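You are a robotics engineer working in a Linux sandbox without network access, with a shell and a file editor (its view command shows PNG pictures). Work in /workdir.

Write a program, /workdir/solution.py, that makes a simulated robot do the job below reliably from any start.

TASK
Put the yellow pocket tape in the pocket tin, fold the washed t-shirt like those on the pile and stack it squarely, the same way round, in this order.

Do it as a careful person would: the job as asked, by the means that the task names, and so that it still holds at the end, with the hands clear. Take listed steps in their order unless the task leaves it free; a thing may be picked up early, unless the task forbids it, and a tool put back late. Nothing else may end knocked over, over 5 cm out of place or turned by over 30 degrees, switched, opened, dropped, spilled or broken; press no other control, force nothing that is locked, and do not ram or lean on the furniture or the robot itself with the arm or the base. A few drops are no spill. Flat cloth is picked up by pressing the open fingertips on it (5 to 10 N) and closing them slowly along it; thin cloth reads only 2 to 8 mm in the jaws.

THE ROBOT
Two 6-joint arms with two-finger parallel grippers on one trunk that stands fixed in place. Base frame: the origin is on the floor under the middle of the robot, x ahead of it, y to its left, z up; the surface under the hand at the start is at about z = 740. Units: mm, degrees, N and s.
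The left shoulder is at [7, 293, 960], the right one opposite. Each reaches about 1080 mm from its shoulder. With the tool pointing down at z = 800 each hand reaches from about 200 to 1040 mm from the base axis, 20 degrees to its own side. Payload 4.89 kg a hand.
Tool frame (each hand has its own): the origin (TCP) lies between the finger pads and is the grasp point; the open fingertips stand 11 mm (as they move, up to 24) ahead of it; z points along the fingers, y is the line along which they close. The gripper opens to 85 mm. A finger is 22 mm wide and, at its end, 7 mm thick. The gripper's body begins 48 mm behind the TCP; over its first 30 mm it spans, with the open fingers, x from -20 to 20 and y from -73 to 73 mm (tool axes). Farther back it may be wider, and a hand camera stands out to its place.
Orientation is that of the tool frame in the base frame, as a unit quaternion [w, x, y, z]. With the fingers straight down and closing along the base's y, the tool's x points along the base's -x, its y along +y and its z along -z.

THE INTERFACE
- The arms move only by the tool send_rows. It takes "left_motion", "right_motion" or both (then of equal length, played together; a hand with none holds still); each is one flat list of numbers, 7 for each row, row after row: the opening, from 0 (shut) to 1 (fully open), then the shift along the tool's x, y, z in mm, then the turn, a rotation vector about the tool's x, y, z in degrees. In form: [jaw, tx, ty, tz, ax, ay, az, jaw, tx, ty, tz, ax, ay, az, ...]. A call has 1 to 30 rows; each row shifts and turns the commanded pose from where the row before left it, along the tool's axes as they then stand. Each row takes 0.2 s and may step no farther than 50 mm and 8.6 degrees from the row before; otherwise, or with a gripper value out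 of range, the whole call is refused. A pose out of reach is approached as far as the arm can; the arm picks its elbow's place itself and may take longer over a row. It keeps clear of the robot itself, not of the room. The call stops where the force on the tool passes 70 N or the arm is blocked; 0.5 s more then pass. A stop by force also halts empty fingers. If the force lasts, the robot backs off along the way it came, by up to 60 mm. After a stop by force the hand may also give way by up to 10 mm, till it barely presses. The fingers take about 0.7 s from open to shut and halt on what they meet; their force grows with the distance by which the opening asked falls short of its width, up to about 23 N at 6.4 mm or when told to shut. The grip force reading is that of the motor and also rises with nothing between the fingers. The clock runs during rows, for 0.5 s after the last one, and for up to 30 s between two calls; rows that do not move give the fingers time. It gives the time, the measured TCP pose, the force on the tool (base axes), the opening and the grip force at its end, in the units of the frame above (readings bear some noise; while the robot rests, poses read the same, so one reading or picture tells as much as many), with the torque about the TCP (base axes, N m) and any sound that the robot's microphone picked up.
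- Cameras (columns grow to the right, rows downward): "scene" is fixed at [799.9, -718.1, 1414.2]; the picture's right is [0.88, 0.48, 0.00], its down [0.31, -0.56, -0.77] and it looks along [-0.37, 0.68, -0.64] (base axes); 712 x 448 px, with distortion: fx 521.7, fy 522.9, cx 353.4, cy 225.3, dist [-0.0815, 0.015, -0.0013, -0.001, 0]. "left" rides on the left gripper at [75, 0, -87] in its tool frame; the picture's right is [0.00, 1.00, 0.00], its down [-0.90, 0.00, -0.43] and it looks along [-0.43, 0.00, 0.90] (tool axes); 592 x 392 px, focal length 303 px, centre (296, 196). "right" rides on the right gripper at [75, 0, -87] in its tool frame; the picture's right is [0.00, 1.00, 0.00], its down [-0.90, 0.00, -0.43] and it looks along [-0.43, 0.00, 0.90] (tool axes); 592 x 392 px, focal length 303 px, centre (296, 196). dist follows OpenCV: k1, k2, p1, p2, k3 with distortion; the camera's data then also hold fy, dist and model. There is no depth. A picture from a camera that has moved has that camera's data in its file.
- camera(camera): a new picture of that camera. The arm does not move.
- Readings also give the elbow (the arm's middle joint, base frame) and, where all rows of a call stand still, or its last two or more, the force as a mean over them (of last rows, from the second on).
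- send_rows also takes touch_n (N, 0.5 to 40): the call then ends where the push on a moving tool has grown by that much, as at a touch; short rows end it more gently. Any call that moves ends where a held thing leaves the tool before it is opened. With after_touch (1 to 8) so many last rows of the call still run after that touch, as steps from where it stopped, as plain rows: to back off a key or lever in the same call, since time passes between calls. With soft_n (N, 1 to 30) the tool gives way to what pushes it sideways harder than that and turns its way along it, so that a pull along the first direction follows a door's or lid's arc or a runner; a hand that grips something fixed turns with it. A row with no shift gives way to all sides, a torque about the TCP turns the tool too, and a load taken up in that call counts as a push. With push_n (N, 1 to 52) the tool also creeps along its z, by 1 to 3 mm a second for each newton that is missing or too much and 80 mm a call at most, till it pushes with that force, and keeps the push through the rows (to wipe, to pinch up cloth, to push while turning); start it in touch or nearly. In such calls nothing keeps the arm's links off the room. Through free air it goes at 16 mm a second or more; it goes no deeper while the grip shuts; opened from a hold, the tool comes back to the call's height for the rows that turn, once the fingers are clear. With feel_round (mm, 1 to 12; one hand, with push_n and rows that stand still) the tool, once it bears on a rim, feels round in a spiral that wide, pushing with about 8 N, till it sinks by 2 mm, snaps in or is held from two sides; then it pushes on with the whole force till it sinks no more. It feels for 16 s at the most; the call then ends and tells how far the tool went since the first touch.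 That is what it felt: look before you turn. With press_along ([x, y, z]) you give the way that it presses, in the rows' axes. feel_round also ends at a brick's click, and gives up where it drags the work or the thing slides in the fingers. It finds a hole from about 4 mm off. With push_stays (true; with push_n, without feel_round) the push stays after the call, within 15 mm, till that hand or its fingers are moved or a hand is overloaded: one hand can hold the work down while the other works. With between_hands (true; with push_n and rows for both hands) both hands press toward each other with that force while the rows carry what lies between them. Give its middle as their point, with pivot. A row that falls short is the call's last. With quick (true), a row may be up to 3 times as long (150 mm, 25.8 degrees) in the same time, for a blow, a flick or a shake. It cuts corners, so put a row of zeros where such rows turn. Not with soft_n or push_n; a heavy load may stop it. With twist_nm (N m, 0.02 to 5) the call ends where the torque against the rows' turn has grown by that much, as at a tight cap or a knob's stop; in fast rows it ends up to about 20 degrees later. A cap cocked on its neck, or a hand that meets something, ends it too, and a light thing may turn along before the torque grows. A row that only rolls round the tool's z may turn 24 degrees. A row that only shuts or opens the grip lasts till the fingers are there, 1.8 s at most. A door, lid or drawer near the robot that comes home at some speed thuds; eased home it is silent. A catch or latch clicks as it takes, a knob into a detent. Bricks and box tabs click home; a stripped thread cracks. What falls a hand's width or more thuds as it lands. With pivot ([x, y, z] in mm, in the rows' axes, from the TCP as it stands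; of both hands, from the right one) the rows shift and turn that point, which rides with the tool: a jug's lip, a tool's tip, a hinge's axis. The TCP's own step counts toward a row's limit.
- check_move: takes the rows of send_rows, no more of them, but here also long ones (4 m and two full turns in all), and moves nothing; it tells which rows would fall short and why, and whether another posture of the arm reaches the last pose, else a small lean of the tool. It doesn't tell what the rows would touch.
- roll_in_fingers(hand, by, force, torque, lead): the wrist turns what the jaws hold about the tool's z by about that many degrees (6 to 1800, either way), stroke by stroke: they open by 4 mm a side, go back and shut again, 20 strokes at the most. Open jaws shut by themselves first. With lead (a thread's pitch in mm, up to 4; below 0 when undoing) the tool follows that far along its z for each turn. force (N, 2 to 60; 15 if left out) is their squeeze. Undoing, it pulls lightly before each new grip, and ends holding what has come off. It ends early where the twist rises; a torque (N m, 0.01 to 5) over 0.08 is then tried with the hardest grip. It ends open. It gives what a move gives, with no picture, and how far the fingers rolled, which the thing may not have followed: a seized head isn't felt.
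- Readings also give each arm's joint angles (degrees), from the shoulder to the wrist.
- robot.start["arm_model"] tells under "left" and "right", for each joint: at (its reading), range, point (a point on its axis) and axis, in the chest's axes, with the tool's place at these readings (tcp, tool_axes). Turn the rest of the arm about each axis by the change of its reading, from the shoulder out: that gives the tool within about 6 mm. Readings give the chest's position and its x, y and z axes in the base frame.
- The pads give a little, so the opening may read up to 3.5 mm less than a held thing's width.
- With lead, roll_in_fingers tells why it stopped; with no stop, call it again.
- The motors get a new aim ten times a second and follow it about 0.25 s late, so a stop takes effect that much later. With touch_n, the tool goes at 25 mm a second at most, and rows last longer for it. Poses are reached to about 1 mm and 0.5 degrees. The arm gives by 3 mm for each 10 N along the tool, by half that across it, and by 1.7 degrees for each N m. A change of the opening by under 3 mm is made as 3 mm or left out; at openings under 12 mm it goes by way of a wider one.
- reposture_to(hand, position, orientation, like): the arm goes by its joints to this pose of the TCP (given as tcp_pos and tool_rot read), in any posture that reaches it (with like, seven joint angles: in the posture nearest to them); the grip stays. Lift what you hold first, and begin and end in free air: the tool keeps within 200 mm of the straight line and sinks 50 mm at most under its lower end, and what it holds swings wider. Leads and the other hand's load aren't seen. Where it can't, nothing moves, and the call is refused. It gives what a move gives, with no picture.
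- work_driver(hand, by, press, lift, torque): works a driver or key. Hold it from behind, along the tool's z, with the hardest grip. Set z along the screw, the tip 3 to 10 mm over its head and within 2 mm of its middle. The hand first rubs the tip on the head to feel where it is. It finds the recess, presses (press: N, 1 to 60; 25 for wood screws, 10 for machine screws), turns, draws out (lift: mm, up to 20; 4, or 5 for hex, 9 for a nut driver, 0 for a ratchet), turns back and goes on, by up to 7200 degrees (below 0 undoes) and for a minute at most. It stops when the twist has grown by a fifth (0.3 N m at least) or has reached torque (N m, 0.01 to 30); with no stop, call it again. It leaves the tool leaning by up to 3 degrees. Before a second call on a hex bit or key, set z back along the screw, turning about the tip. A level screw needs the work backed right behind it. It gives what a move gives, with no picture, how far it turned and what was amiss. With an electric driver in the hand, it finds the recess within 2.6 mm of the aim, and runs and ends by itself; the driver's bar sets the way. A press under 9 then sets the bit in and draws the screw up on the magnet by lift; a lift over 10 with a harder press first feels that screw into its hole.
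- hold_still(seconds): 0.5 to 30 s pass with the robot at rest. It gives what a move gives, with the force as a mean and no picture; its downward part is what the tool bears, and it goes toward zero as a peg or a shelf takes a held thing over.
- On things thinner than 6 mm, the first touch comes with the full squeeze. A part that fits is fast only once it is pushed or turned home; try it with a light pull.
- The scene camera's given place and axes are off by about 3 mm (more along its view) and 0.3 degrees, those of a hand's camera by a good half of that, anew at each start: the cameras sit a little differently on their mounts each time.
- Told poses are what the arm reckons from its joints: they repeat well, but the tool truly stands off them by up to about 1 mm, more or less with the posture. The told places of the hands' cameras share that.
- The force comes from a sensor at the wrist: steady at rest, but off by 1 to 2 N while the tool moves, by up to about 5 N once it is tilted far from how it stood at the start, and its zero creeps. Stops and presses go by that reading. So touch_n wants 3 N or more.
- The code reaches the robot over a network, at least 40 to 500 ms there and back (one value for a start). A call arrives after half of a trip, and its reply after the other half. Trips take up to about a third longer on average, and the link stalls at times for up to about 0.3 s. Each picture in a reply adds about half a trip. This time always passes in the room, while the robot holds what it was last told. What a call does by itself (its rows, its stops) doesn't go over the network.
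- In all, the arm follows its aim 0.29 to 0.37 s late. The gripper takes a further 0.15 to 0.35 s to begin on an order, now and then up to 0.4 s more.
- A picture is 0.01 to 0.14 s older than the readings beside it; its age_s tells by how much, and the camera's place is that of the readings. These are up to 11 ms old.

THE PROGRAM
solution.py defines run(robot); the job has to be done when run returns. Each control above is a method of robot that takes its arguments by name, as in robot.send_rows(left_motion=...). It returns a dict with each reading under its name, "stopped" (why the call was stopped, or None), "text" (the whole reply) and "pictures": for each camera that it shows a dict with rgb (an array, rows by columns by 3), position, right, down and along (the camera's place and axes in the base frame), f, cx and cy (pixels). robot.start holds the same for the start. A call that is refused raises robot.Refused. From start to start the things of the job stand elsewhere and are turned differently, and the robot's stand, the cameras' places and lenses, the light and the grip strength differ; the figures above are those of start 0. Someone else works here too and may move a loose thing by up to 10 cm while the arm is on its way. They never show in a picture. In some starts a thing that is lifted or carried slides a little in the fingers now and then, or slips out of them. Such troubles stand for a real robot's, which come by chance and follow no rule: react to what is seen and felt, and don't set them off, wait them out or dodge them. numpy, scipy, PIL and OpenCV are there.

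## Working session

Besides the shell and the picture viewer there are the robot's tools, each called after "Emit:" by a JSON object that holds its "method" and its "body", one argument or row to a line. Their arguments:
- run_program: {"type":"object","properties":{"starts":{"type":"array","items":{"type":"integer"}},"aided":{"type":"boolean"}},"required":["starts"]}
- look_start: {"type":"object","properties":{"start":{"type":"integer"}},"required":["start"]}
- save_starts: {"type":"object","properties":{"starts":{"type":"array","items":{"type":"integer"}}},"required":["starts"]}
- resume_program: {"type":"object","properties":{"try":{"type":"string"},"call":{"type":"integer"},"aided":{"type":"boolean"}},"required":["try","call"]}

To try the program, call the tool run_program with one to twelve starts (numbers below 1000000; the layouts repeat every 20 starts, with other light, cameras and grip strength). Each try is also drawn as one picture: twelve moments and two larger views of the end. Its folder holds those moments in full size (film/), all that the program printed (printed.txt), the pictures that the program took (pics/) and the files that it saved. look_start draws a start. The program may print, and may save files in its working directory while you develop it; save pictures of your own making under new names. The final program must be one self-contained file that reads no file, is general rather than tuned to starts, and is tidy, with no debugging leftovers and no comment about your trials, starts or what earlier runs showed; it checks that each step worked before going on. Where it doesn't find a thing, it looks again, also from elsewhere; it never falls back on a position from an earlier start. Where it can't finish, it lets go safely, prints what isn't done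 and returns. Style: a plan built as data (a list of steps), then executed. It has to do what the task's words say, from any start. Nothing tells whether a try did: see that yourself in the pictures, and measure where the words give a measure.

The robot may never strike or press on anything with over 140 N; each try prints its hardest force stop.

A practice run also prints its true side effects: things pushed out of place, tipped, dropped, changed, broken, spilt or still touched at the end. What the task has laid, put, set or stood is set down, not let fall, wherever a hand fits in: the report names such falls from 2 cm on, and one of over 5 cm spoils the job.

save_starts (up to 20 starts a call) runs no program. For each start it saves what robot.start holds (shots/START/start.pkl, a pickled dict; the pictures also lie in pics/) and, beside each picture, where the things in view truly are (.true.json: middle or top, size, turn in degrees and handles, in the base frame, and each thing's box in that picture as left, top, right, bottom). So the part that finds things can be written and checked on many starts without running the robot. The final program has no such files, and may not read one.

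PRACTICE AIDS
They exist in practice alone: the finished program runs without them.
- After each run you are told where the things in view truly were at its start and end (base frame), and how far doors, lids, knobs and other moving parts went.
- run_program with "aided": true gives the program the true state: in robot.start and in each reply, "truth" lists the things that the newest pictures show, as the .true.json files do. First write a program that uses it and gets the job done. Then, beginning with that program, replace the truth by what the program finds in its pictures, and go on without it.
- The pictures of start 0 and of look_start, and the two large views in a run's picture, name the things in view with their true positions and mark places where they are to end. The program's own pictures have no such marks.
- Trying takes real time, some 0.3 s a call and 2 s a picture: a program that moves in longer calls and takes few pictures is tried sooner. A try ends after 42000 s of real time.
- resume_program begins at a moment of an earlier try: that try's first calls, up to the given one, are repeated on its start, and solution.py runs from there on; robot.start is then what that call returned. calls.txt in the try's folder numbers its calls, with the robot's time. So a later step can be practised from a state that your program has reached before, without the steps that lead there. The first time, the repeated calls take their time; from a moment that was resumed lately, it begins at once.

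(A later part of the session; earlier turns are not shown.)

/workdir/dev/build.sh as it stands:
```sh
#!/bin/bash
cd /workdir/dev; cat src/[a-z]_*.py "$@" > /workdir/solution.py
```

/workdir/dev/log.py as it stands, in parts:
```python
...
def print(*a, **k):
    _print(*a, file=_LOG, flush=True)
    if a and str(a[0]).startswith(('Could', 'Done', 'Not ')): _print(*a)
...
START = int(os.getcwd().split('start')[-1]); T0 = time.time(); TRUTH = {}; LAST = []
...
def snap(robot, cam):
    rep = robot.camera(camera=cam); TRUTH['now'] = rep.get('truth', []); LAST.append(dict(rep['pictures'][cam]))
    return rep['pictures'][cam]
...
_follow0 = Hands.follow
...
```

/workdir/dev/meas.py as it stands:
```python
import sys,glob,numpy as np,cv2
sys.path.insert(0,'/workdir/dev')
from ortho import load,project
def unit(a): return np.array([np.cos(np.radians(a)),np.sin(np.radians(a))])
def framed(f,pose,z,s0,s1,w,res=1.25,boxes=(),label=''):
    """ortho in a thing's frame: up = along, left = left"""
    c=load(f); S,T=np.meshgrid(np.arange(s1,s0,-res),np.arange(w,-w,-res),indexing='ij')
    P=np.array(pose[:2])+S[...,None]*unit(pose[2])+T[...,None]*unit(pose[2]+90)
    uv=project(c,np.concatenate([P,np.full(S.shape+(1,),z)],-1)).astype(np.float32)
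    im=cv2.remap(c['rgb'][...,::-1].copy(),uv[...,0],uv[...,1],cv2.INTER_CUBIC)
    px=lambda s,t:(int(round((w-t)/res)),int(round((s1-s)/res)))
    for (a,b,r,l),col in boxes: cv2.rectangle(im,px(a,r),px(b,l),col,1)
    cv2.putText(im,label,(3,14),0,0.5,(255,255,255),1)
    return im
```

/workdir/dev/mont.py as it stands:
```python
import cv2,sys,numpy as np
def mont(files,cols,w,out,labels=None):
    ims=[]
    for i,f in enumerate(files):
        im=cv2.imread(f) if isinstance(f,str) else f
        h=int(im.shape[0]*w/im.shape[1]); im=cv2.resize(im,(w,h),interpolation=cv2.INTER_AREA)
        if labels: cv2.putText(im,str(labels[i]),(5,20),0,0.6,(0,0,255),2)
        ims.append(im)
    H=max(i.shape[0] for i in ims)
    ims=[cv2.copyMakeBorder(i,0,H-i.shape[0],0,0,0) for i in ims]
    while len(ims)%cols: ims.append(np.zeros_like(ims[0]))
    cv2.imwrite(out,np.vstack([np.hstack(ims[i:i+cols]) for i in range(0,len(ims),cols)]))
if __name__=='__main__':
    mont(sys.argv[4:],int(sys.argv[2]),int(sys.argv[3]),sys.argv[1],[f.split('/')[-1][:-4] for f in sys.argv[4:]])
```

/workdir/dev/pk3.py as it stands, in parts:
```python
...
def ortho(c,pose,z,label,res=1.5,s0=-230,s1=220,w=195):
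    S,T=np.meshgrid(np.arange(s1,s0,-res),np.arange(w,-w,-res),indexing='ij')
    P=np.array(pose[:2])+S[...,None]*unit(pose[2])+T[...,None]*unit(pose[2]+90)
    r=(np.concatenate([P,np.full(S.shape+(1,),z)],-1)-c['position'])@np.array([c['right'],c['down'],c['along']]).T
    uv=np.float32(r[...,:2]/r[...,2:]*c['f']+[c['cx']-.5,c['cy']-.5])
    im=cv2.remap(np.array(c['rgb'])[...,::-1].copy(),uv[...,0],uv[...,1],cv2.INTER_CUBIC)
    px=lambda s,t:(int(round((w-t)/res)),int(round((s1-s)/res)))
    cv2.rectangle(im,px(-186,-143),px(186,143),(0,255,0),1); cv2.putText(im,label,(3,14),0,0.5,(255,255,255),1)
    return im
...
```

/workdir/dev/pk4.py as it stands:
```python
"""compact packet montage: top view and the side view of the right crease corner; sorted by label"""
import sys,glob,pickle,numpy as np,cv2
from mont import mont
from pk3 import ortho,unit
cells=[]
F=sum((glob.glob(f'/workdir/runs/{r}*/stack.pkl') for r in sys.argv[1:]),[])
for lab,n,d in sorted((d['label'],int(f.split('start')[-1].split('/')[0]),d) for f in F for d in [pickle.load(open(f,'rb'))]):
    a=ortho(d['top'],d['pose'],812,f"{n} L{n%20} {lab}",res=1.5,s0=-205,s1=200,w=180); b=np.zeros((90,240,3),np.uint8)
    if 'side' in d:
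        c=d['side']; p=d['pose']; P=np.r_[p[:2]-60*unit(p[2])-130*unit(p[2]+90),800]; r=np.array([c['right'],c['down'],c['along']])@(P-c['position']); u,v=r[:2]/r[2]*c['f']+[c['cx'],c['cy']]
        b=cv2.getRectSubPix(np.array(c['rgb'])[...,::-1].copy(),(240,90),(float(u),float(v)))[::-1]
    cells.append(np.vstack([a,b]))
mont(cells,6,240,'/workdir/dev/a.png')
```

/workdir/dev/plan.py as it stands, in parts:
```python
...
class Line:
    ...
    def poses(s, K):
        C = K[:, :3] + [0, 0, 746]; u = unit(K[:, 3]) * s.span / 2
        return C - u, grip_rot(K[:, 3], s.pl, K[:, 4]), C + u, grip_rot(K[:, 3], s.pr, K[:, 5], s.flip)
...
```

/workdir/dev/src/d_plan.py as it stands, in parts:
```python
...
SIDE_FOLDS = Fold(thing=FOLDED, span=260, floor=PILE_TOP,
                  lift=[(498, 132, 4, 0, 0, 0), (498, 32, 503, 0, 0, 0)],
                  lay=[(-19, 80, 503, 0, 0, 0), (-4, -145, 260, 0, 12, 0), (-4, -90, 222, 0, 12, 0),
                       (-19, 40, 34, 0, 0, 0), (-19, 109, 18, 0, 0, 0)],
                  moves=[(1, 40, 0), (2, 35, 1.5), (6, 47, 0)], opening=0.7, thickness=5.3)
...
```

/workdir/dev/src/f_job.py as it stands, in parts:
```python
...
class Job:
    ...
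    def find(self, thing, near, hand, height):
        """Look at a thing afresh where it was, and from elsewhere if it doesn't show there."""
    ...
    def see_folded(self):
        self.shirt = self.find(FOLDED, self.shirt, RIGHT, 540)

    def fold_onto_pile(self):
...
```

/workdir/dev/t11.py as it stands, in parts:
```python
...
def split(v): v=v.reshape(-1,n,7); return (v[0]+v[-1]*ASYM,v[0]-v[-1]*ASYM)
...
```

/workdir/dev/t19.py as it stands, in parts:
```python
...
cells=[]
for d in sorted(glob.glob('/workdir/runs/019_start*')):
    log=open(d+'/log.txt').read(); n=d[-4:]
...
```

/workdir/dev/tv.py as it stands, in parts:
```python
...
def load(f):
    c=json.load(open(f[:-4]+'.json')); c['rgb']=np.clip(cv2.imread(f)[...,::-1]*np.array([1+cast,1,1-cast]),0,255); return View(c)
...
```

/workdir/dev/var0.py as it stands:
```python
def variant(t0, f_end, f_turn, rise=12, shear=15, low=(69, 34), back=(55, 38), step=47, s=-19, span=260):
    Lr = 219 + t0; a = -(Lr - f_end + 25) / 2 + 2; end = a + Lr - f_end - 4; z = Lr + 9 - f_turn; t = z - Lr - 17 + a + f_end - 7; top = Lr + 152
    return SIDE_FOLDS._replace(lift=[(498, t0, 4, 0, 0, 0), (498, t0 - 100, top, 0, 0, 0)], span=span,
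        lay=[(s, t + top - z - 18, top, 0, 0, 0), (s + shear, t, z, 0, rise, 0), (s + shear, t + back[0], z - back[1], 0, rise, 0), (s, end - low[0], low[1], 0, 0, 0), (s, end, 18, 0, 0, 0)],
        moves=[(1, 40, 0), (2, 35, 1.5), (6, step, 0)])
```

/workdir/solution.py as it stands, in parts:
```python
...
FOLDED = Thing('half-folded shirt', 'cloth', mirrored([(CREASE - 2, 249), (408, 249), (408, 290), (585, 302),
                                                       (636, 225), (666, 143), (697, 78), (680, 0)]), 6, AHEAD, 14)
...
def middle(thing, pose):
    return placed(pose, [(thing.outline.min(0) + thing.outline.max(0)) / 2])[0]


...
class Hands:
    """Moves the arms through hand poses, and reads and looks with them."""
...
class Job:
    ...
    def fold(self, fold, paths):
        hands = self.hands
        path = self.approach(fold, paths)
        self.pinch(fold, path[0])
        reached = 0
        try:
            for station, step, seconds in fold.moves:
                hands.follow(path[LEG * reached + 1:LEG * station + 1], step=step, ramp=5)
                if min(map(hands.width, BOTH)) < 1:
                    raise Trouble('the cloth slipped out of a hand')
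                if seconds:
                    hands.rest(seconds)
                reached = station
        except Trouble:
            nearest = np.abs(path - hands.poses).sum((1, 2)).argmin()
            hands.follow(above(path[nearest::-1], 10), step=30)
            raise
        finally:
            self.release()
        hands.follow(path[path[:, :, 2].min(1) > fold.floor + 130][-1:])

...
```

View /workdir/dev/b.png

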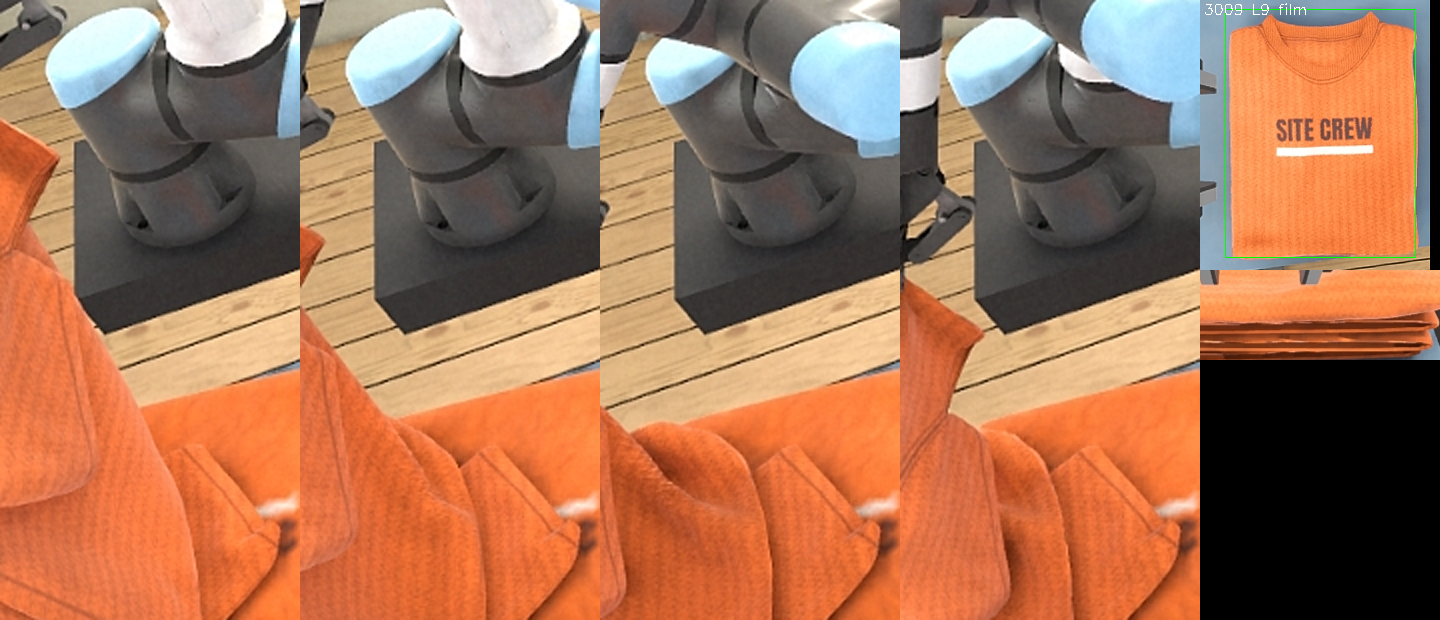

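```bash
cd /workdir/dev; cat > queue.txt <<'E'
base dict(fold=SIDE_FOLDS)
s18 dict(fold=SIDE_FOLDS._replace(moves=[0,0,(6,18,0)]))
halt dict(fold=SIDE_FOLDS._replace(moves=[0,0,(3,35,0.5),(6,35,0)]))
E
```

```text
(no output)
```

Emit:
{"method": "resume_program", "body": {
  "try": "022_start3009",
  "call": 67
}}

```text
start 3009: the program ran to its end; ended at 195 s after 8 calls; force stops 0; side effects: wj crew pile was pushed out of place; picture: runs/028_start3009/film.png
truly, at the start (base frame, mm): yellow pocket tape middle [428.0, 325.0, 753.0], turned -164.0 degrees; pocket tin top [513.0, 186.0, 743.0], turned -107.0 degrees; washed orange crew t-shirt middle [705.0, -140.0, 742.0], its own corners (two of the hem, then the upper outer ends) [[338.0, 109.0, 742.0], [338.0, -389.0, 742.0], [887.0, -502.0, 741.0], [887.0, 222.0, 741.0]], the middle of its top edge [1018.0, -140.0, 742.0], 100% lying open; pocket tin middle [513.0, 186.0, 754.0], turned -17.0 degrees
truly, at the end (base frame, mm): yellow pocket tape middle [511.0, 187.0, 757.0], turned -107.0 degrees; pocket tin top [513.0, 186.0, 743.0], turned -107.0 degrees; washed orange crew t-shirt middle [504.0, -447.0, 812.0], its own corners (two of the hem, then the upper outer ends) [[648.0, -440.0, 800.0], [642.0, -488.0, 800.0], [548.0, -393.0, 800.0], [553.0, -500.0, 808.0]], the middle of its top edge [683.0, -468.0, 800.0], 27% lying open; folded orange crew t-shirt middle [519.0, -444.0, 789.0], turned -98.0 degrees; folded orange crew t-shirt middle [528.0, -459.0, 769.0], turned -97.0 degrees; folded orange crew t-shirt middle [533.0, -456.0, 749.0], turned -99.0 degrees; pocket tin middle [513.0, 186.0, 754.0], turned -17.0 degrees
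Done base
```

Emit:
{"method": "resume_program", "body": {
  "try": "022_start3009",
  "call": 67
}}

```text
start 3009: the program ran to its end; ended at 201 s after 9 calls; force stops 0; side effects: wj crew pile was pushed out of place; picture: runs/029_start3009/film.png
truly, at the start (base frame, mm): yellow pocket tape middle [428.0, 325.0, 753.0], turned -164.0 degrees; pocket tin top [513.0, 186.0, 743.0], turned -107.0 degrees; washed orange crew t-shirt middle [705.0, -140.0, 742.0], its own corners (two of the hem, then the upper outer ends) [[338.0, 109.0, 742.0], [338.0, -389.0, 742.0], [887.0, -502.0, 741.0], [887.0, 222.0, 741.0]], the middle of its top edge [1018.0, -140.0, 742.0], 100% lying open; pocket tin middle [513.0, 186.0, 754.0], turned -17.0 degrees
truly, at the end (base frame, mm): yellow pocket tape middle [511.0, 187.0, 757.0], turned -107.0 degrees; pocket tin top [513.0, 186.0, 743.0], turned -107.0 degrees; washed orange crew t-shirt middle [500.0, -448.0, 811.0], its own corners (two of the hem, then the upper outer ends) [[652.0, -417.0, 800.0], [641.0, -496.0, 800.0], [550.0, -406.0, 800.0], [554.0, -504.0, 813.0]], the middle of its top edge [681.0, -469.0, 800.0], 28% lying open; folded orange crew t-shirt middle [519.0, -444.0, 789.0], turned -98.0 degrees; folded orange crew t-shirt middle [528.0, -459.0, 769.0], turned -97.0 degrees; folded orange crew t-shirt middle [533.0, -456.0, 749.0], turned -99.0 degrees; pocket tin middle [513.0, 186.0, 754.0], turned -17.0 degrees
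Done s18
```

Emit:
{"method": "resume_program", "body": {
  "try": "022_start3009",
  "call": 67
}}

```text
start 3009: the program ran to its end; ended at 198 s after 10 calls; force stops 0; side effects: wj crew pile was pushed out of place; picture: runs/030_start3009/film.png
truly, at the start (base frame, mm): yellow pocket tape middle [428.0, 325.0, 753.0], turned -164.0 degrees; pocket tin top [513.0, 186.0, 743.0], turned -107.0 degrees; washed orange crew t-shirt middle [705.0, -140.0, 742.0], its own corners (two of the hem, then the upper outer ends) [[338.0, 109.0, 742.0], [338.0, -389.0, 742.0], [887.0, -502.0, 741.0], [887.0, 222.0, 741.0]], the middle of its top edge [1018.0, -140.0, 742.0], 100% lying open; pocket tin middle [513.0, 186.0, 754.0], turned -17.0 degrees
truly, at the end (base frame, mm): yellow pocket tape middle [511.0, 187.0, 757.0], turned -107.0 degrees; pocket tin top [513.0, 186.0, 743.0], turned -107.0 degrees; washed orange crew t-shirt middle [500.0, -449.0, 812.0], its own corners (two of the hem, then the upper outer ends) [[649.0, -438.0, 800.0], [643.0, -492.0, 800.0], [552.0, -397.0, 800.0], [551.0, -512.0, 809.0]], the middle of its top edge [680.0, -470.0, 800.0], 28% lying open; folded orange crew t-shirt middle [519.0, -444.0, 789.0], turned -98.0 degrees; folded orange crew t-shirt middle [528.0, -459.0, 769.0], turned -97.0 degrees; folded orange crew t-shirt middle [533.0, -456.0, 749.0], turned -99.0 degrees; pocket tin middle [513.0, 186.0, 754.0], turned -17.0 degrees
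Done halt
```

```bash
cd /workdir/dev; sed -i 's/for lab,n,d in sorted((d\[.label.\],int(f.split(.start.)\[-1\].split(.\/.)\[0\]),d) for f in F for d in \[pickle.load(open(f,.rb.))\]):/for lab,n,_,d in sorted((d["label"],int(f.split("start")[-1].split("\/")[0]),f,d) for f in F for d in [pickle.load(open(f,"rb"))]):/' pk4.py; OMP_NUM_THREADS=1 python pk4.py 027 028 029 030
```

```text
(no output)
```

View /workdir/dev/a.png

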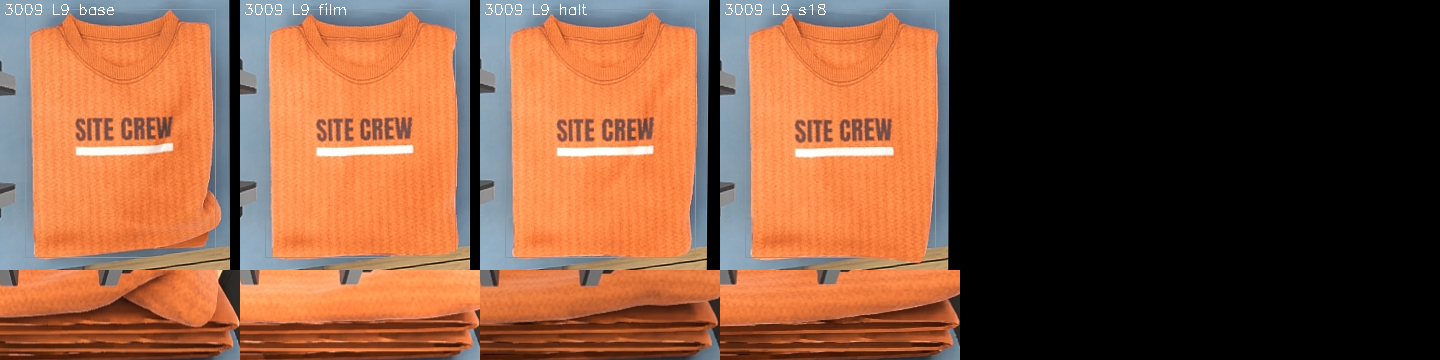

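```bash
cd /workdir/dev; python - <<'E'
p='src/f_job.py'; s=open(p).read()
s=s.replace("""        self.shirt = self.find(FOLDED, self.shirt, RIGHT, 540)
""","""        nearer = LEFT if middle(FOLDED, self.shirt)[1] > 50 else RIGHT
        self.shirt = self.find(FOLDED, self.shirt, nearer, 540)
""")
open(p,'w').write(s)
E
cat > x10.py <<'E'

LABEL = 'HS'[START // 20 % 2]
SIDE_FOLDS = SIDE_FOLDS._replace(moves=SIDE_FOLDS.moves[:2] + dict(H=[(3, 30, 1.0), (6, 30, 0)], S=[(3, 20, 1.0), (4, 14, 0.5), (6, 20, 0)])[LABEL])
E
./build.sh log.py x10.py; python -c "import ast;ast.parse(open('/workdir/solution.py').read())"
```

```text
(no output)
```

Emit:
{"method": "run_program", "body": {
  "starts": [7005,7009,7013,7017,7010,7008,7025,7029,7033,7037,7030,7026]
}}

```text
start 7005: the program ran to its end; ended at 203 s after 89 calls; force stops 0; side effects: none; picture: runs/031_start7005/film.png
truly, at the start (base frame, mm): yellow pocket tape middle [292.0, 149.0, 753.0], turned 56.0 degrees; pocket tin top [521.0, 225.0, 743.0], turned -98.0 degrees; washed orange crew t-shirt middle [605.0, -190.0, 742.0], its own corners (two of the hem, then the upper outer ends) [[238.0, 59.0, 742.0], [238.0, -439.0, 742.0], [787.0, -552.0, 741.0], [787.0, 172.0, 741.0]], the middle of its top edge [918.0, -190.0, 742.0], 100% lying open; pocket tin middle [521.0, 225.0, 754.0], turned -8.0 degrees
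truly, at the end (base frame, mm): yellow pocket tape middle [518.0, 224.0, 757.0], turned -7.0 degrees; pocket tin top [521.0, 225.0, 743.0], turned -98.0 degrees; washed orange crew t-shirt middle [482.0, -745.0, 812.0], its own corners (two of the hem, then the upper outer ends) [[626.0, -760.0, 800.0], [621.0, -824.0, 800.0], [542.0, -704.0, 800.0], [515.0, -810.0, 809.0]], the middle of its top edge [655.0, -767.0, 801.0], 26% lying open; folded orange crew t-shirt middle [487.0, -741.0, 789.0], turned -104.0 degrees; folded orange crew t-shirt middle [495.0, -747.0, 769.0], turned -102.0 degrees; folded orange crew t-shirt middle [499.0, -748.0, 749.0], turned -104.0 degrees; pocket tin middle [521.0, 225.0, 754.0], turned -8.0 degrees
Done.

start 7009: the program ran to its end; ended at 216 s after 89 calls; force stops 0; side effects: none; picture: runs/031_start7009/film.png
truly, at the start (base frame, mm): yellow pocket tape middle [428.0, 325.0, 753.0], turned -164.0 degrees; pocket tin top [513.0, 187.0, 743.0], turned -107.0 degrees; washed orange crew t-shirt middle [705.0, -140.0, 742.0], its own corners (two of the hem, then the upper outer ends) [[338.0, 109.0, 742.0], [338.0, -389.0, 742.0], [888.0, -502.0, 741.0], [887.0, 222.0, 741.0]], the middle of its top edge [1019.0, -140.0, 742.0], 100% lying open; pocket tin middle [513.0, 187.0, 754.0], turned -17.0 degrees
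truly, at the end (base frame, mm): yellow pocket tape middle [512.0, 185.0, 757.0], turned -108.0 degrees; pocket tin top [513.0, 187.0, 743.0], turned -107.0 degrees; washed orange crew t-shirt middle [553.0, -671.0, 811.0], its own corners (two of the hem, then the upper outer ends) [[711.0, -656.0, 800.0], [697.0, -725.0, 800.0], [606.0, -624.0, 800.0], [593.0, -734.0, 810.0]], the middle of its top edge [728.0, -676.0, 801.0], 28% lying open; folded orange crew t-shirt middle [565.0, -667.0, 789.0], turned -97.0 degrees; folded orange crew t-shirt middle [575.0, -677.0, 769.0], turned -96.0 degrees; folded orange crew t-shirt middle [578.0, -681.0, 749.0], turned -97.0 degrees; pocket tin middle [513.0, 187.0, 754.0], turned -17.0 degrees
Done.

start 7013: the program ran to its end; ended at 201 s after 89 calls; force stops 0; side effects: none; picture: runs/031_start7013/film.png
truly, at the start (base frame, mm): yellow pocket tape middle [366.0, 325.0, 753.0], turned 96.0 degrees; pocket tin top [565.0, 200.0, 743.0], turned -81.0 degrees; washed orange crew t-shirt middle [705.0, -140.0, 742.0], its own corners (two of the hem, then the upper outer ends) [[338.0, 109.0, 742.0], [338.0, -389.0, 742.0], [887.0, -502.0, 741.0], [887.0, 222.0, 741.0]], the middle of its top edge [1018.0, -140.0, 742.0], 100% lying open; pocket tin middle [565.0, 200.0, 754.0], turned 9.0 degrees
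truly, at the end (base frame, mm): yellow pocket tape middle [564.0, 200.0, 757.0], turned 8.0 degrees; pocket tin top [565.0, 200.0, 743.0], turned -81.0 degrees; washed orange crew t-shirt middle [502.0, -609.0, 811.0], its own corners (two of the hem, then the upper outer ends) [[648.0, -583.0, 800.0], [649.0, -632.0, 800.0], [552.0, -558.0, 800.0], [560.0, -657.0, 810.0]], the middle of its top edge [684.0, -600.0, 800.0], 29% lying open; folded orange crew t-shirt middle [515.0, -603.0, 789.0], turned -93.0 degrees; folded orange crew t-shirt middle [525.0, -610.0, 769.0], turned -92.0 degrees; folded orange crew t-shirt middle [529.0, -612.0, 749.0], turned -94.0 degrees; pocket tin middle [565.0, 200.0, 754.0], turned 9.0 degrees
Done.

start 7017: the program ran to its end; ended at 216 s after 89 calls; force stops 0; side effects: none; picture: runs/031_start7017/film.png
truly, at the start (base frame, mm): yellow pocket tape middle [382.0, 8.0, 753.0], turned 95.0 degrees; pocket tin top [550.0, 147.0, 743.0], turned -81.0 degrees; washed orange crew t-shirt middle [705.0, -340.0, 742.0], its own corners (two of the hem, then the upper outer ends) [[338.0, -91.0, 742.0], [338.0, -589.0, 742.0], [887.0, -702.0, 741.0], [887.0, 22.0, 741.0]], the middle of its top edge [1018.0, -340.0, 742.0], 100% lying open; pocket tin middle [550.0, 147.0, 754.0], turned 9.0 degrees
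truly, at the end (base frame, mm): yellow pocket tape middle [549.0, 146.0, 757.0], turned 9.0 degrees; pocket tin top [550.0, 147.0, 743.0], turned -81.0 degrees; washed orange crew t-shirt middle [631.0, -915.0, 813.0], its own corners (two of the hem, then the upper outer ends) [[780.0, -927.0, 800.0], [773.0, -963.0, 800.0], [682.0, -882.0, 800.0], [675.0, -972.0, 813.0]], the middle of its top edge [804.0, -960.0, 803.0], 26% lying open; pocket tin middle [550.0, 147.0, 754.0], turned 9.0 degrees; folded orange crew t-shirt middle [639.0, -914.0, 789.0], turned -105.0 degrees; folded orange crew t-shirt middle [645.0, -922.0, 769.0], turned -104.0 degrees; folded orange crew t-shirt middle [650.0, -922.0, 749.0], turned -105.0 degrees
Done.

start 7010: the program ran to its end; ended at 220 s after 89 calls; force stops 0; side effects: none; picture: runs/031_start7010/film.png
truly, at the start (base frame, mm): yellow pocket tape middle [383.0, 127.0, 753.0], turned -125.0 degrees; pocket tin top [539.0, 259.0, 743.0], turned -118.0 degrees; washed orange crew t-shirt middle [655.0, -240.0, 742.0], its own corners (two of the hem, then the upper outer ends) [[288.0, 9.0, 742.0], [288.0, -489.0, 742.0], [837.0, -602.0, 741.0], [837.0, 122.0, 741.0]], the middle of its top edge [968.0, -240.0, 742.0], 100% lying open; pocket tin middle [539.0, 259.0, 754.0], turned -28.0 degrees
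truly, at the end (base frame, mm): yellow pocket tape middle [540.0, 260.0, 757.0], turned 152.0 degrees; pocket tin top [539.0, 259.0, 743.0], turned -118.0 degrees; washed orange crew t-shirt middle [533.0, -805.0, 811.0], its own corners (two of the hem, then the upper outer ends) [[685.0, -797.0, 800.0], [667.0, -854.0, 800.0], [584.0, -754.0, 800.0], [592.0, -868.0, 810.0]], the middle of its top edge [714.0, -831.0, 800.0], 28% lying open; folded orange crew t-shirt middle [548.0, -802.0, 789.0], turned -100.0 degrees; folded orange crew t-shirt middle [556.0, -813.0, 769.0], turned -99.0 degrees; pocket tin middle [539.0, 259.0, 754.0], turned -28.0 degrees; folded orange crew t-shirt middle [560.0, -813.0, 749.0], turned -101.0 degrees
Done.

start 7008: the program ran to its end; ended at 225 s after 95 calls; force stops 0; side effects: none; picture: runs/031_start7008/film.png
truly, at the start (base frame, mm): yellow pocket tape middle [401.0, 54.0, 753.0], turned 9.0 degrees; pocket tin top [571.0, 31.0, 743.0], turned -101.0 degrees; washed orange crew t-shirt middle [705.0, -290.0, 742.0], its own corners (two of the hem, then the upper outer ends) [[338.0, -41.0, 742.0], [338.0, -539.0, 742.0], [887.0, -652.0, 741.0], [887.0, 72.0, 741.0]], the middle of its top edge [1018.0, -290.0, 742.0], 100% lying open; pocket tin middle [571.0, 31.0, 754.0], turned -11.0 degrees; folded orange crew t-shirt middle [583.0, -807.0, 789.0], turned -90.0 degrees
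truly, at the end (base frame, mm): yellow pocket tape middle [569.0, 31.0, 757.0], turned 79.0 degrees; pocket tin top [571.0, 31.0, 743.0], turned -101.0 degrees; washed orange crew t-shirt middle [570.0, -814.0, 813.0], its own corners (two of the hem, then the upper outer ends) [[706.0, -777.0, 800.0], [714.0, -831.0, 800.0], [613.0, -753.0, 800.0], [644.0, -855.0, 811.0]], the middle of its top edge [751.0, -799.0, 800.0], 27% lying open; folded orange crew t-shirt middle [585.0, -802.0, 789.0], turned -87.0 degrees; folded orange crew t-shirt middle [594.0, -799.0, 769.0], turned -86.0 degrees; folded orange crew t-shirt middle [600.0, -802.0, 749.0], turned -87.0 degrees; pocket tin middle [571.0, 31.0, 754.0], turned -11.0 degrees
Done.

start 7025: the program ran to its end; ended at 214 s after 92 calls; force stops 0; side effects: none; picture: runs/031_start7025/film.png
truly, at the start (base frame, mm): yellow pocket tape middle [292.0, 149.0, 753.0], turned 56.0 degrees; pocket tin top [521.0, 225.0, 743.0], turned -98.0 degrees; washed orange crew t-shirt middle [605.0, -190.0, 742.0], its own corners (two of the hem, then the upper outer ends) [[238.0, 59.0, 742.0], [238.0, -439.0, 742.0], [787.0, -552.0, 741.0], [787.0, 172.0, 741.0]], the middle of its top edge [918.0, -190.0, 742.0], 100% lying open; pocket tin middle [521.0, 225.0, 754.0], turned -8.0 degrees
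truly, at the end (base frame, mm): yellow pocket tape middle [520.0, 226.0, 757.0], turned -7.0 degrees; pocket tin top [521.0, 225.0, 743.0], turned -98.0 degrees; washed orange crew t-shirt middle [475.0, -744.0, 810.0], its own corners (two of the hem, then the upper outer ends) [[633.0, -754.0, 800.0], [612.0, -803.0, 800.0], [537.0, -700.0, 800.0], [511.0, -815.0, 818.0]], the middle of its top edge [651.0, -769.0, 800.0], 28% lying open; folded orange crew t-shirt middle [487.0, -739.0, 789.0], turned -104.0 degrees; folded orange crew t-shirt middle [494.0, -745.0, 769.0], turned -103.0 degrees; folded orange crew t-shirt middle [498.0, -746.0, 749.0], turned -105.0 degrees; pocket tin middle [521.0, 225.0, 754.0], turned -8.0 degrees
Done.

start 7029: the program ran to its end; ended at 234 s after 92 calls; force stops 0; side effects: none; picture: runs/031_start7029/film.png
truly, at the start (base frame, mm): yellow pocket tape middle [428.0, 325.0, 753.0], turned -164.0 degrees; pocket tin top [513.0, 186.0, 743.0], turned -107.0 degrees; washed orange crew t-shirt middle [705.0, -140.0, 742.0], its own corners (two of the hem, then the upper outer ends) [[338.0, 109.0, 742.0], [338.0, -389.0, 742.0], [887.0, -502.0, 741.0], [887.0, 222.0, 741.0]], the middle of its top edge [1018.0, -140.0, 742.0], 100% lying open; pocket tin middle [513.0, 186.0, 754.0], turned -17.0 degrees
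truly, at the end (base frame, mm): yellow pocket tape middle [511.0, 191.0, 757.0], turned -107.0 degrees; pocket tin top [513.0, 186.0, 743.0], turned -107.0 degrees; washed orange crew t-shirt middle [546.0, -673.0, 811.0], its own corners (two of the hem, then the upper outer ends) [[688.0, -644.0, 805.0], [701.0, -734.0, 800.0], [605.0, -628.0, 800.0], [607.0, -708.0, 814.0]], the middle of its top edge [726.0, -682.0, 800.0], 28% lying open; folded orange crew t-shirt middle [555.0, -668.0, 789.0], turned -98.0 degrees; folded orange crew t-shirt middle [564.0, -680.0, 769.0], turned -97.0 degrees; folded orange crew t-shirt middle [568.0, -682.0, 749.0], turned -98.0 degrees; pocket tin middle [513.0, 186.0, 754.0], turned -17.0 degrees
Done.

start 7033: the program ran to its end; ended at 244 s after 92 calls; force stops 0; side effects: none; picture: runs/031_start7033/film.png
truly, at the start (base frame, mm): yellow pocket tape middle [366.0, 325.0, 753.0], turned 96.0 degrees; pocket tin top [565.0, 200.0, 743.0], turned -81.0 degrees; washed orange crew t-shirt middle [705.0, -140.0, 742.0], its own corners (two of the hem, then the upper outer ends) [[338.0, 109.0, 742.0], [338.0, -389.0, 742.0], [887.0, -502.0, 741.0], [887.0, 222.0, 741.0]], the middle of its top edge [1018.0, -140.0, 742.0], 100% lying open; pocket tin middle [565.0, 200.0, 754.0], turned 9.0 degrees
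truly, at the end (base frame, mm): yellow pocket tape middle [564.0, 197.0, 757.0], turned 8.0 degrees; pocket tin top [565.0, 200.0, 743.0], turned -81.0 degrees; washed orange crew t-shirt middle [500.0, -609.0, 811.0], its own corners (two of the hem, then the upper outer ends) [[646.0, -575.0, 800.0], [653.0, -640.0, 800.0], [543.0, -551.0, 800.0], [567.0, -630.0, 814.0]], the middle of its top edge [680.0, -608.0, 800.0], 28% lying open; folded orange crew t-shirt middle [513.0, -600.0, 789.0], turned -92.0 degrees; folded orange crew t-shirt middle [524.0, -605.0, 769.0], turned -91.0 degrees; pocket tin middle [565.0, 200.0, 754.0], turned 9.0 degrees
Done.

start 7037: the program ran to its end; ended at 215 s after 92 calls; force stops 0; side effects: none; picture: runs/031_start7037/film.png
truly, at the start (base frame, mm): yellow pocket tape middle [382.0, 9.0, 753.0], turned 95.0 degrees; pocket tin top [550.0, 147.0, 743.0], turned -81.0 degrees; washed orange crew t-shirt middle [705.0, -340.0, 742.0], its own corners (two of the hem, then the upper outer ends) [[338.0, -91.0, 742.0], [338.0, -589.0, 742.0], [888.0, -702.0, 741.0], [887.0, 22.0, 741.0]], the middle of its top edge [1019.0, -340.0, 742.0], 100% lying open; pocket tin middle [550.0, 147.0, 754.0], turned 9.0 degrees
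truly, at the end (base frame, mm): yellow pocket tape middle [548.0, 148.0, 757.0], turned 8.0 degrees; pocket tin top [550.0, 147.0, 743.0], turned -81.0 degrees; washed orange crew t-shirt middle [631.0, -919.0, 811.0], its own corners (two of the hem, then the upper outer ends) [[783.0, -920.0, 800.0], [777.0, -980.0, 800.0], [673.0, -870.0, 800.0], [680.0, -977.0, 808.0]], the middle of its top edge [806.0, -960.0, 800.0], 28% lying open; pocket tin middle [550.0, 147.0, 754.0], turned 9.0 degrees; folded orange crew t-shirt middle [642.0, -916.0, 789.0], turned -104.0 degrees; folded orange crew t-shirt middle [649.0, -924.0, 769.0], turned -103.0 degrees; folded orange crew t-shirt middle [655.0, -924.0, 749.0], turned -104.0 degrees
Done.

start 7030: the program ran to its end; ended at 256 s after 92 calls; force stops 0; side effects: none; picture: runs/031_start7030/film.png
truly, at the start (base frame, mm): yellow pocket tape middle [383.0, 127.0, 753.0], turned -125.0 degrees; pocket tin top [539.0, 259.0, 743.0], turned -118.0 degrees; washed orange crew t-shirt middle [655.0, -240.0, 742.0], its own corners (two of the hem, then the upper outer ends) [[288.0, 9.0, 742.0], [288.0, -489.0, 742.0], [837.0, -602.0, 741.0], [837.0, 122.0, 741.0]], the middle of its top edge [968.0, -240.0, 742.0], 100% lying open; pocket tin middle [539.0, 259.0, 754.0], turned -28.0 degrees
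truly, at the end (base frame, mm): yellow pocket tape middle [540.0, 263.0, 757.0], turned 152.0 degrees; pocket tin top [539.0, 259.0, 743.0], turned -118.0 degrees; washed orange crew t-shirt middle [539.0, -801.0, 813.0], its own corners (two of the hem, then the upper outer ends) [[693.0, -788.0, 810.0], [684.0, -846.0, 800.0], [588.0, -750.0, 800.0], [585.0, -857.0, 808.0]], the middle of its top edge [712.0, -829.0, 801.0], 27% lying open; folded orange crew t-shirt middle [546.0, -802.0, 789.0], turned -100.0 degrees; pocket tin middle [539.0, 259.0, 754.0], turned -28.0 degrees; folded orange crew t-shirt middle [554.0, -814.0, 769.0], turned -99.0 degrees; folded orange crew t-shirt middle [559.0, -814.0, 749.0], turned -100.0 degrees
Done.

start 7026: the program ran to its end; ended at 250 s after 92 calls; force stops 0; side effects: none; picture: runs/031_start7026/film.png
truly, at the start (base frame, mm): yellow pocket tape middle [337.0, 211.0, 753.0], turned 11.0 degrees; pocket tin top [566.0, 151.0, 743.0], turned -115.0 degrees; washed orange crew t-shirt middle [655.0, -240.0, 742.0], its own corners (two of the hem, then the upper outer ends) [[288.0, 9.0, 742.0], [288.0, -489.0, 742.0], [838.0, -602.0, 741.0], [837.0, 122.0, 741.0]], the middle of its top edge [969.0, -240.0, 742.0], 100% lying open; pocket tin middle [566.0, 151.0, 754.0], turned -25.0 degrees
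truly, at the end (base frame, mm): yellow pocket tape middle [566.0, 153.0, 757.0], turned 65.0 degrees; pocket tin top [566.0, 151.0, 743.0], turned -115.0 degrees; washed orange crew t-shirt middle [583.0, -820.0, 811.0], its own corners (two of the hem, then the upper outer ends) [[723.0, -787.0, 800.0], [735.0, -854.0, 800.0], [638.0, -771.0, 800.0], [644.0, -873.0, 810.0]], the middle of its top edge [765.0, -818.0, 800.0], 28% lying open; folded orange crew t-shirt middle [592.0, -814.0, 789.0], turned -93.0 degrees; folded orange crew t-shirt middle [602.0, -819.0, 769.0], turned -92.0 degrees; folded orange crew t-shirt middle [607.0, -823.0, 749.0], turned -94.0 degrees; pocket tin middle [566.0, 151.0, 754.0], turned -25.0 degrees
Done.
```

```bash
cd /workdir/dev; OMP_NUM_THREADS=1 python pk4.py 031
```

```text
(no output)
```

View /workdir/dev/a.png

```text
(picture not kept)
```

```bash
cd /workdir/dev; cat pk2.py | head -30; ls ../runs/019_start1062 ../runs/019_start1062/pics | tr '\n' ' ' | cut -c1-1500; grep -n "found\|FIX" ../runs/019_start1062/log.txt | cut -c1-150
```

```text
"""every set of packet views of runs: ortho top + right side view"""
import sys,glob,re,json,os,numpy as np,cv2
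sys.path.insert(0,'/workdir/dev')
from meas import framed
from mont import mont
cells=[]
which=[int(c) for c in sys.argv[1]]
for run in sys.argv[2:]:
    d=f'/workdir/runs/{run}'; log=open(d+'/log.txt').read()
    poses=[eval(m) for m in re.findall(r'STACKPOSE (\[.*\])',log)]
    if not poses: continue
    fs=sorted(glob.glob(d+'/pics/*t.png')); fs=fs[len(fs)-2*len(poses):]
    v=re.search(r'VARIANT (.*)',log); v=v.group(1) if v else ''
    for k in which:
        if k>=len(poses): cells.append(np.zeros((300,500,3),np.uint8)); continue
        a=framed(fs[2*k],poses[k],812,-240,210,195,1.5,[((-186,186,-143,143),(0,255,0))],run[9:]+' '+v)
        b=cv2.imread(fs[2*k+1])[110:370,110:530]; b=cv2.rotate(b,cv2.ROTATE_90_CLOCKWISE); b=cv2.resize(b,(186,300),interpolation=cv2.INTER_AREA)
        cells.append(np.hstack([a,b[:,::1]]))
W=cells[0].shape[1]; cells=[cv2.resize(c,(W,300)) for c in cells]
mont(cells,4 if len(which)>1 else 3,W,'/workdir/dev/a.png')
../runs/019_start1062: calls.txt film film.png log.txt pics printed.txt solution.py  ../runs/019_start1062/pics: 000_left.json 000_left.png 000_right.json 000_right.png 000_scene.json 000_scene.png 002_left.json 002_left.png 003_right.json 003_right.png 006_left.json 006_left.png 007_right.json 007_right.png 010_left.json 010_left.png 012_left.json 012_left.png 025_left.json 025_left.png 027_left.json 027_left.png 035_scene.json 035_scene.png 037_scene.json 037_scene.png 041_scene.json 041_scene.png 046_right.json 046_right.png 048_right.json 048_right.png 051_right.json 051_right.png 061_right.json 061_right.png 069_scene.json 069_scene.png 071_scene.json 071_scene.png 074_scene.json 074_scene.png 076_scene.json 076_scene.png 082_right.json 082_right.png 084_right.json 084_right.png 094_right.json 094_right.png 097_right.json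 097_right.png 
4:   found tape [416.  110.6  14.6] [([413.0, 112.0, 753.0], -76.0, 0)]
5:   found tin [572.6 208.8  -7.8] []
6:   found shirt [ 287.  -241.2   -0.1] 
8:   found pile [ 560.1 -803.7    1.5] []
10:   found tin [568.  210.6  -8.1] [([571.0, 213.0, 754.0], -8.0, 0)]
12:   found tape [411.8 108.3  14.5] [([413.0, 112.0, 753.0], -76.0, 0)]
21:   found tin [568.2 210.6  -7.6] [([571.0, 213.0, 754.0], -8.0, 0)]
23:   found tape [566.7 210.9  -8.1] [([568.0, 214.0, 757.0], -8.0, 0)]
42:   found pile [ 558.3 -801.8    1.7] [([561.0, -800.0, 789.0], 1.0, 0), ([570.0, -803.0, 769.0], 2.0, 0)]
50:   found pile [ 498.7 -402.1    2.8] [([497.0, -401.0, 789.0], 2.0, 0), ([506.0, -401.0, 769.0], 3.0, 0)]
72:FIX 3
```

```bash
cd /workdir/dev; cat > t29.py <<'E'
import glob,re,json,numpy as np,cv2
from mont import mont
from pk3 import ortho
cells=[]
for d in sorted(glob.glob('/workdir/runs/019_start*')):
    log=open(d+'/log.txt').read(); poses=[eval(m) for m in re.findall(r'STACKPOSE (\[.*\])',log)]
    if len(poses)<2: continue
    fs=sorted(glob.glob(d+'/pics/*t.png'))[-4:]; row=[]
    for k in (0,1):
        c=json.load(open(fs[2*k][:-3]+'json')); c['rgb']=cv2.imread(fs[2*k])[...,::-1]; c['position']=np.array(c['position'])
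        im=ortho(c,poses[k],812,'',res=1.5,s0=-215,s1=-5,w=190)[:,100:]; row.append(im.copy())
    im=np.hstack(row); cv2.putText(im,d[-4:]+' '+re.search(r'FIX \d',log).group(0),(3,14),0,.5,(255,255,255)); cells.append(im)
mont(cells,4,cells[0].shape[1],'a.png')
E
python t29.py
```

```text
(no output)
```

View /workdir/dev/a.png

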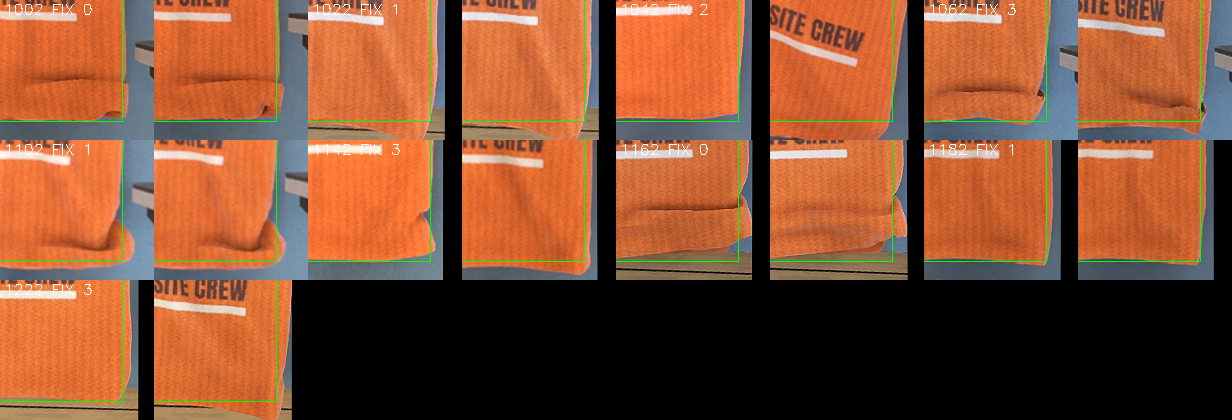

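```bash
cd /workdir/dev; cat > x11.py <<'E'

LABEL = 'TUW'[START // 20 % 3]
SLOW = [(1, 40, 0), (2, 35, 1.5), (3, 20, 1.0), (4, 14, 0.5), (4.5, 20, 0), (6, 20, 0)]
SIDE_FOLDS = dict(T=SIDE_FOLDS._replace(moves=SLOW[:2] + [(3, 12, 1.0), (4, 8, 1.0), (4.5, 9, 0.5), (6, 16, 0)]),
                  U=variant(138, 104, 128)._replace(moves=SLOW),
                  W=variant(132, 104, 100, rise=34)._replace(moves=SLOW))[LABEL]
print(LABEL, SIDE_FOLDS.lay)
STOPS = []
def _follow(self, keys, **o):
    r = _follow0(self, keys, **o); f = sys._getframe(1)
    if f.f_code.co_name == 'fold' and f.f_locals['fold'].thing is FOLDED and f.f_locals.get('station', 0) >= 2:
        snap(self.robot, 'left'); STOPS.append((f.f_locals['station'], LAST[-1])); pickle.dump((f.f_locals['self'].pile, STOPS), open('stops.pkl', 'wb'))
    return r
Hands.follow = _follow
E
./build.sh log.py var0.py x11.py; sed -i 's/path\[LEG \* reached + 1:LEG \* station + 1\]/path[int(LEG * reached) + 1:int(LEG * station) + 1]/' ../solution.py; grep -n "int(LEG" ../solution.py; python - <<'E'
for l in (5,9,10,17):
    print([(n,'TUW'[n//20%3]) for n in range(7040+l,7100,20)])
exec(open('/workdir/solution.py').read().split('# ======================= DEV')[0]); exec(open('/workdir/dev/var0.py').read())
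print(variant(132,104,100).lay, variant(138,104,128).lay)
E
```

```text
857:                hands.follow(path[int(LEG * reached) + 1:int(LEG * station) + 1], step=step, ramp=5)
[(7045, 'U'), (7065, 'W'), (7085, 'T')]
[(7049, 'U'), (7069, 'W'), (7089, 'T')]
[(7050, 'U'), (7070, 'W'), (7090, 'T')]
[(7057, 'U'), (7077, 'W'), (7097, 'T')]
[(-19, 80.0, 503, 0, 0, 0), (-4, -145.0, 260, 0, 12, 0), (-4, -90.0, 222, 0, 12, 0), (-19, 40.0, 34, 0, 0, 0), (-19, 109.0, 18, 0, 0, 0)] [(-19, 77.0, 509, 0, 0, 0), (-4, -176.0, 238, 0, 12, 0), (-4, -121.0, 200, 0, 12, 0), (-19, 43.0, 34, 0, 0, 0), (-19, 112.0, 18, 0, 0, 0)]
```

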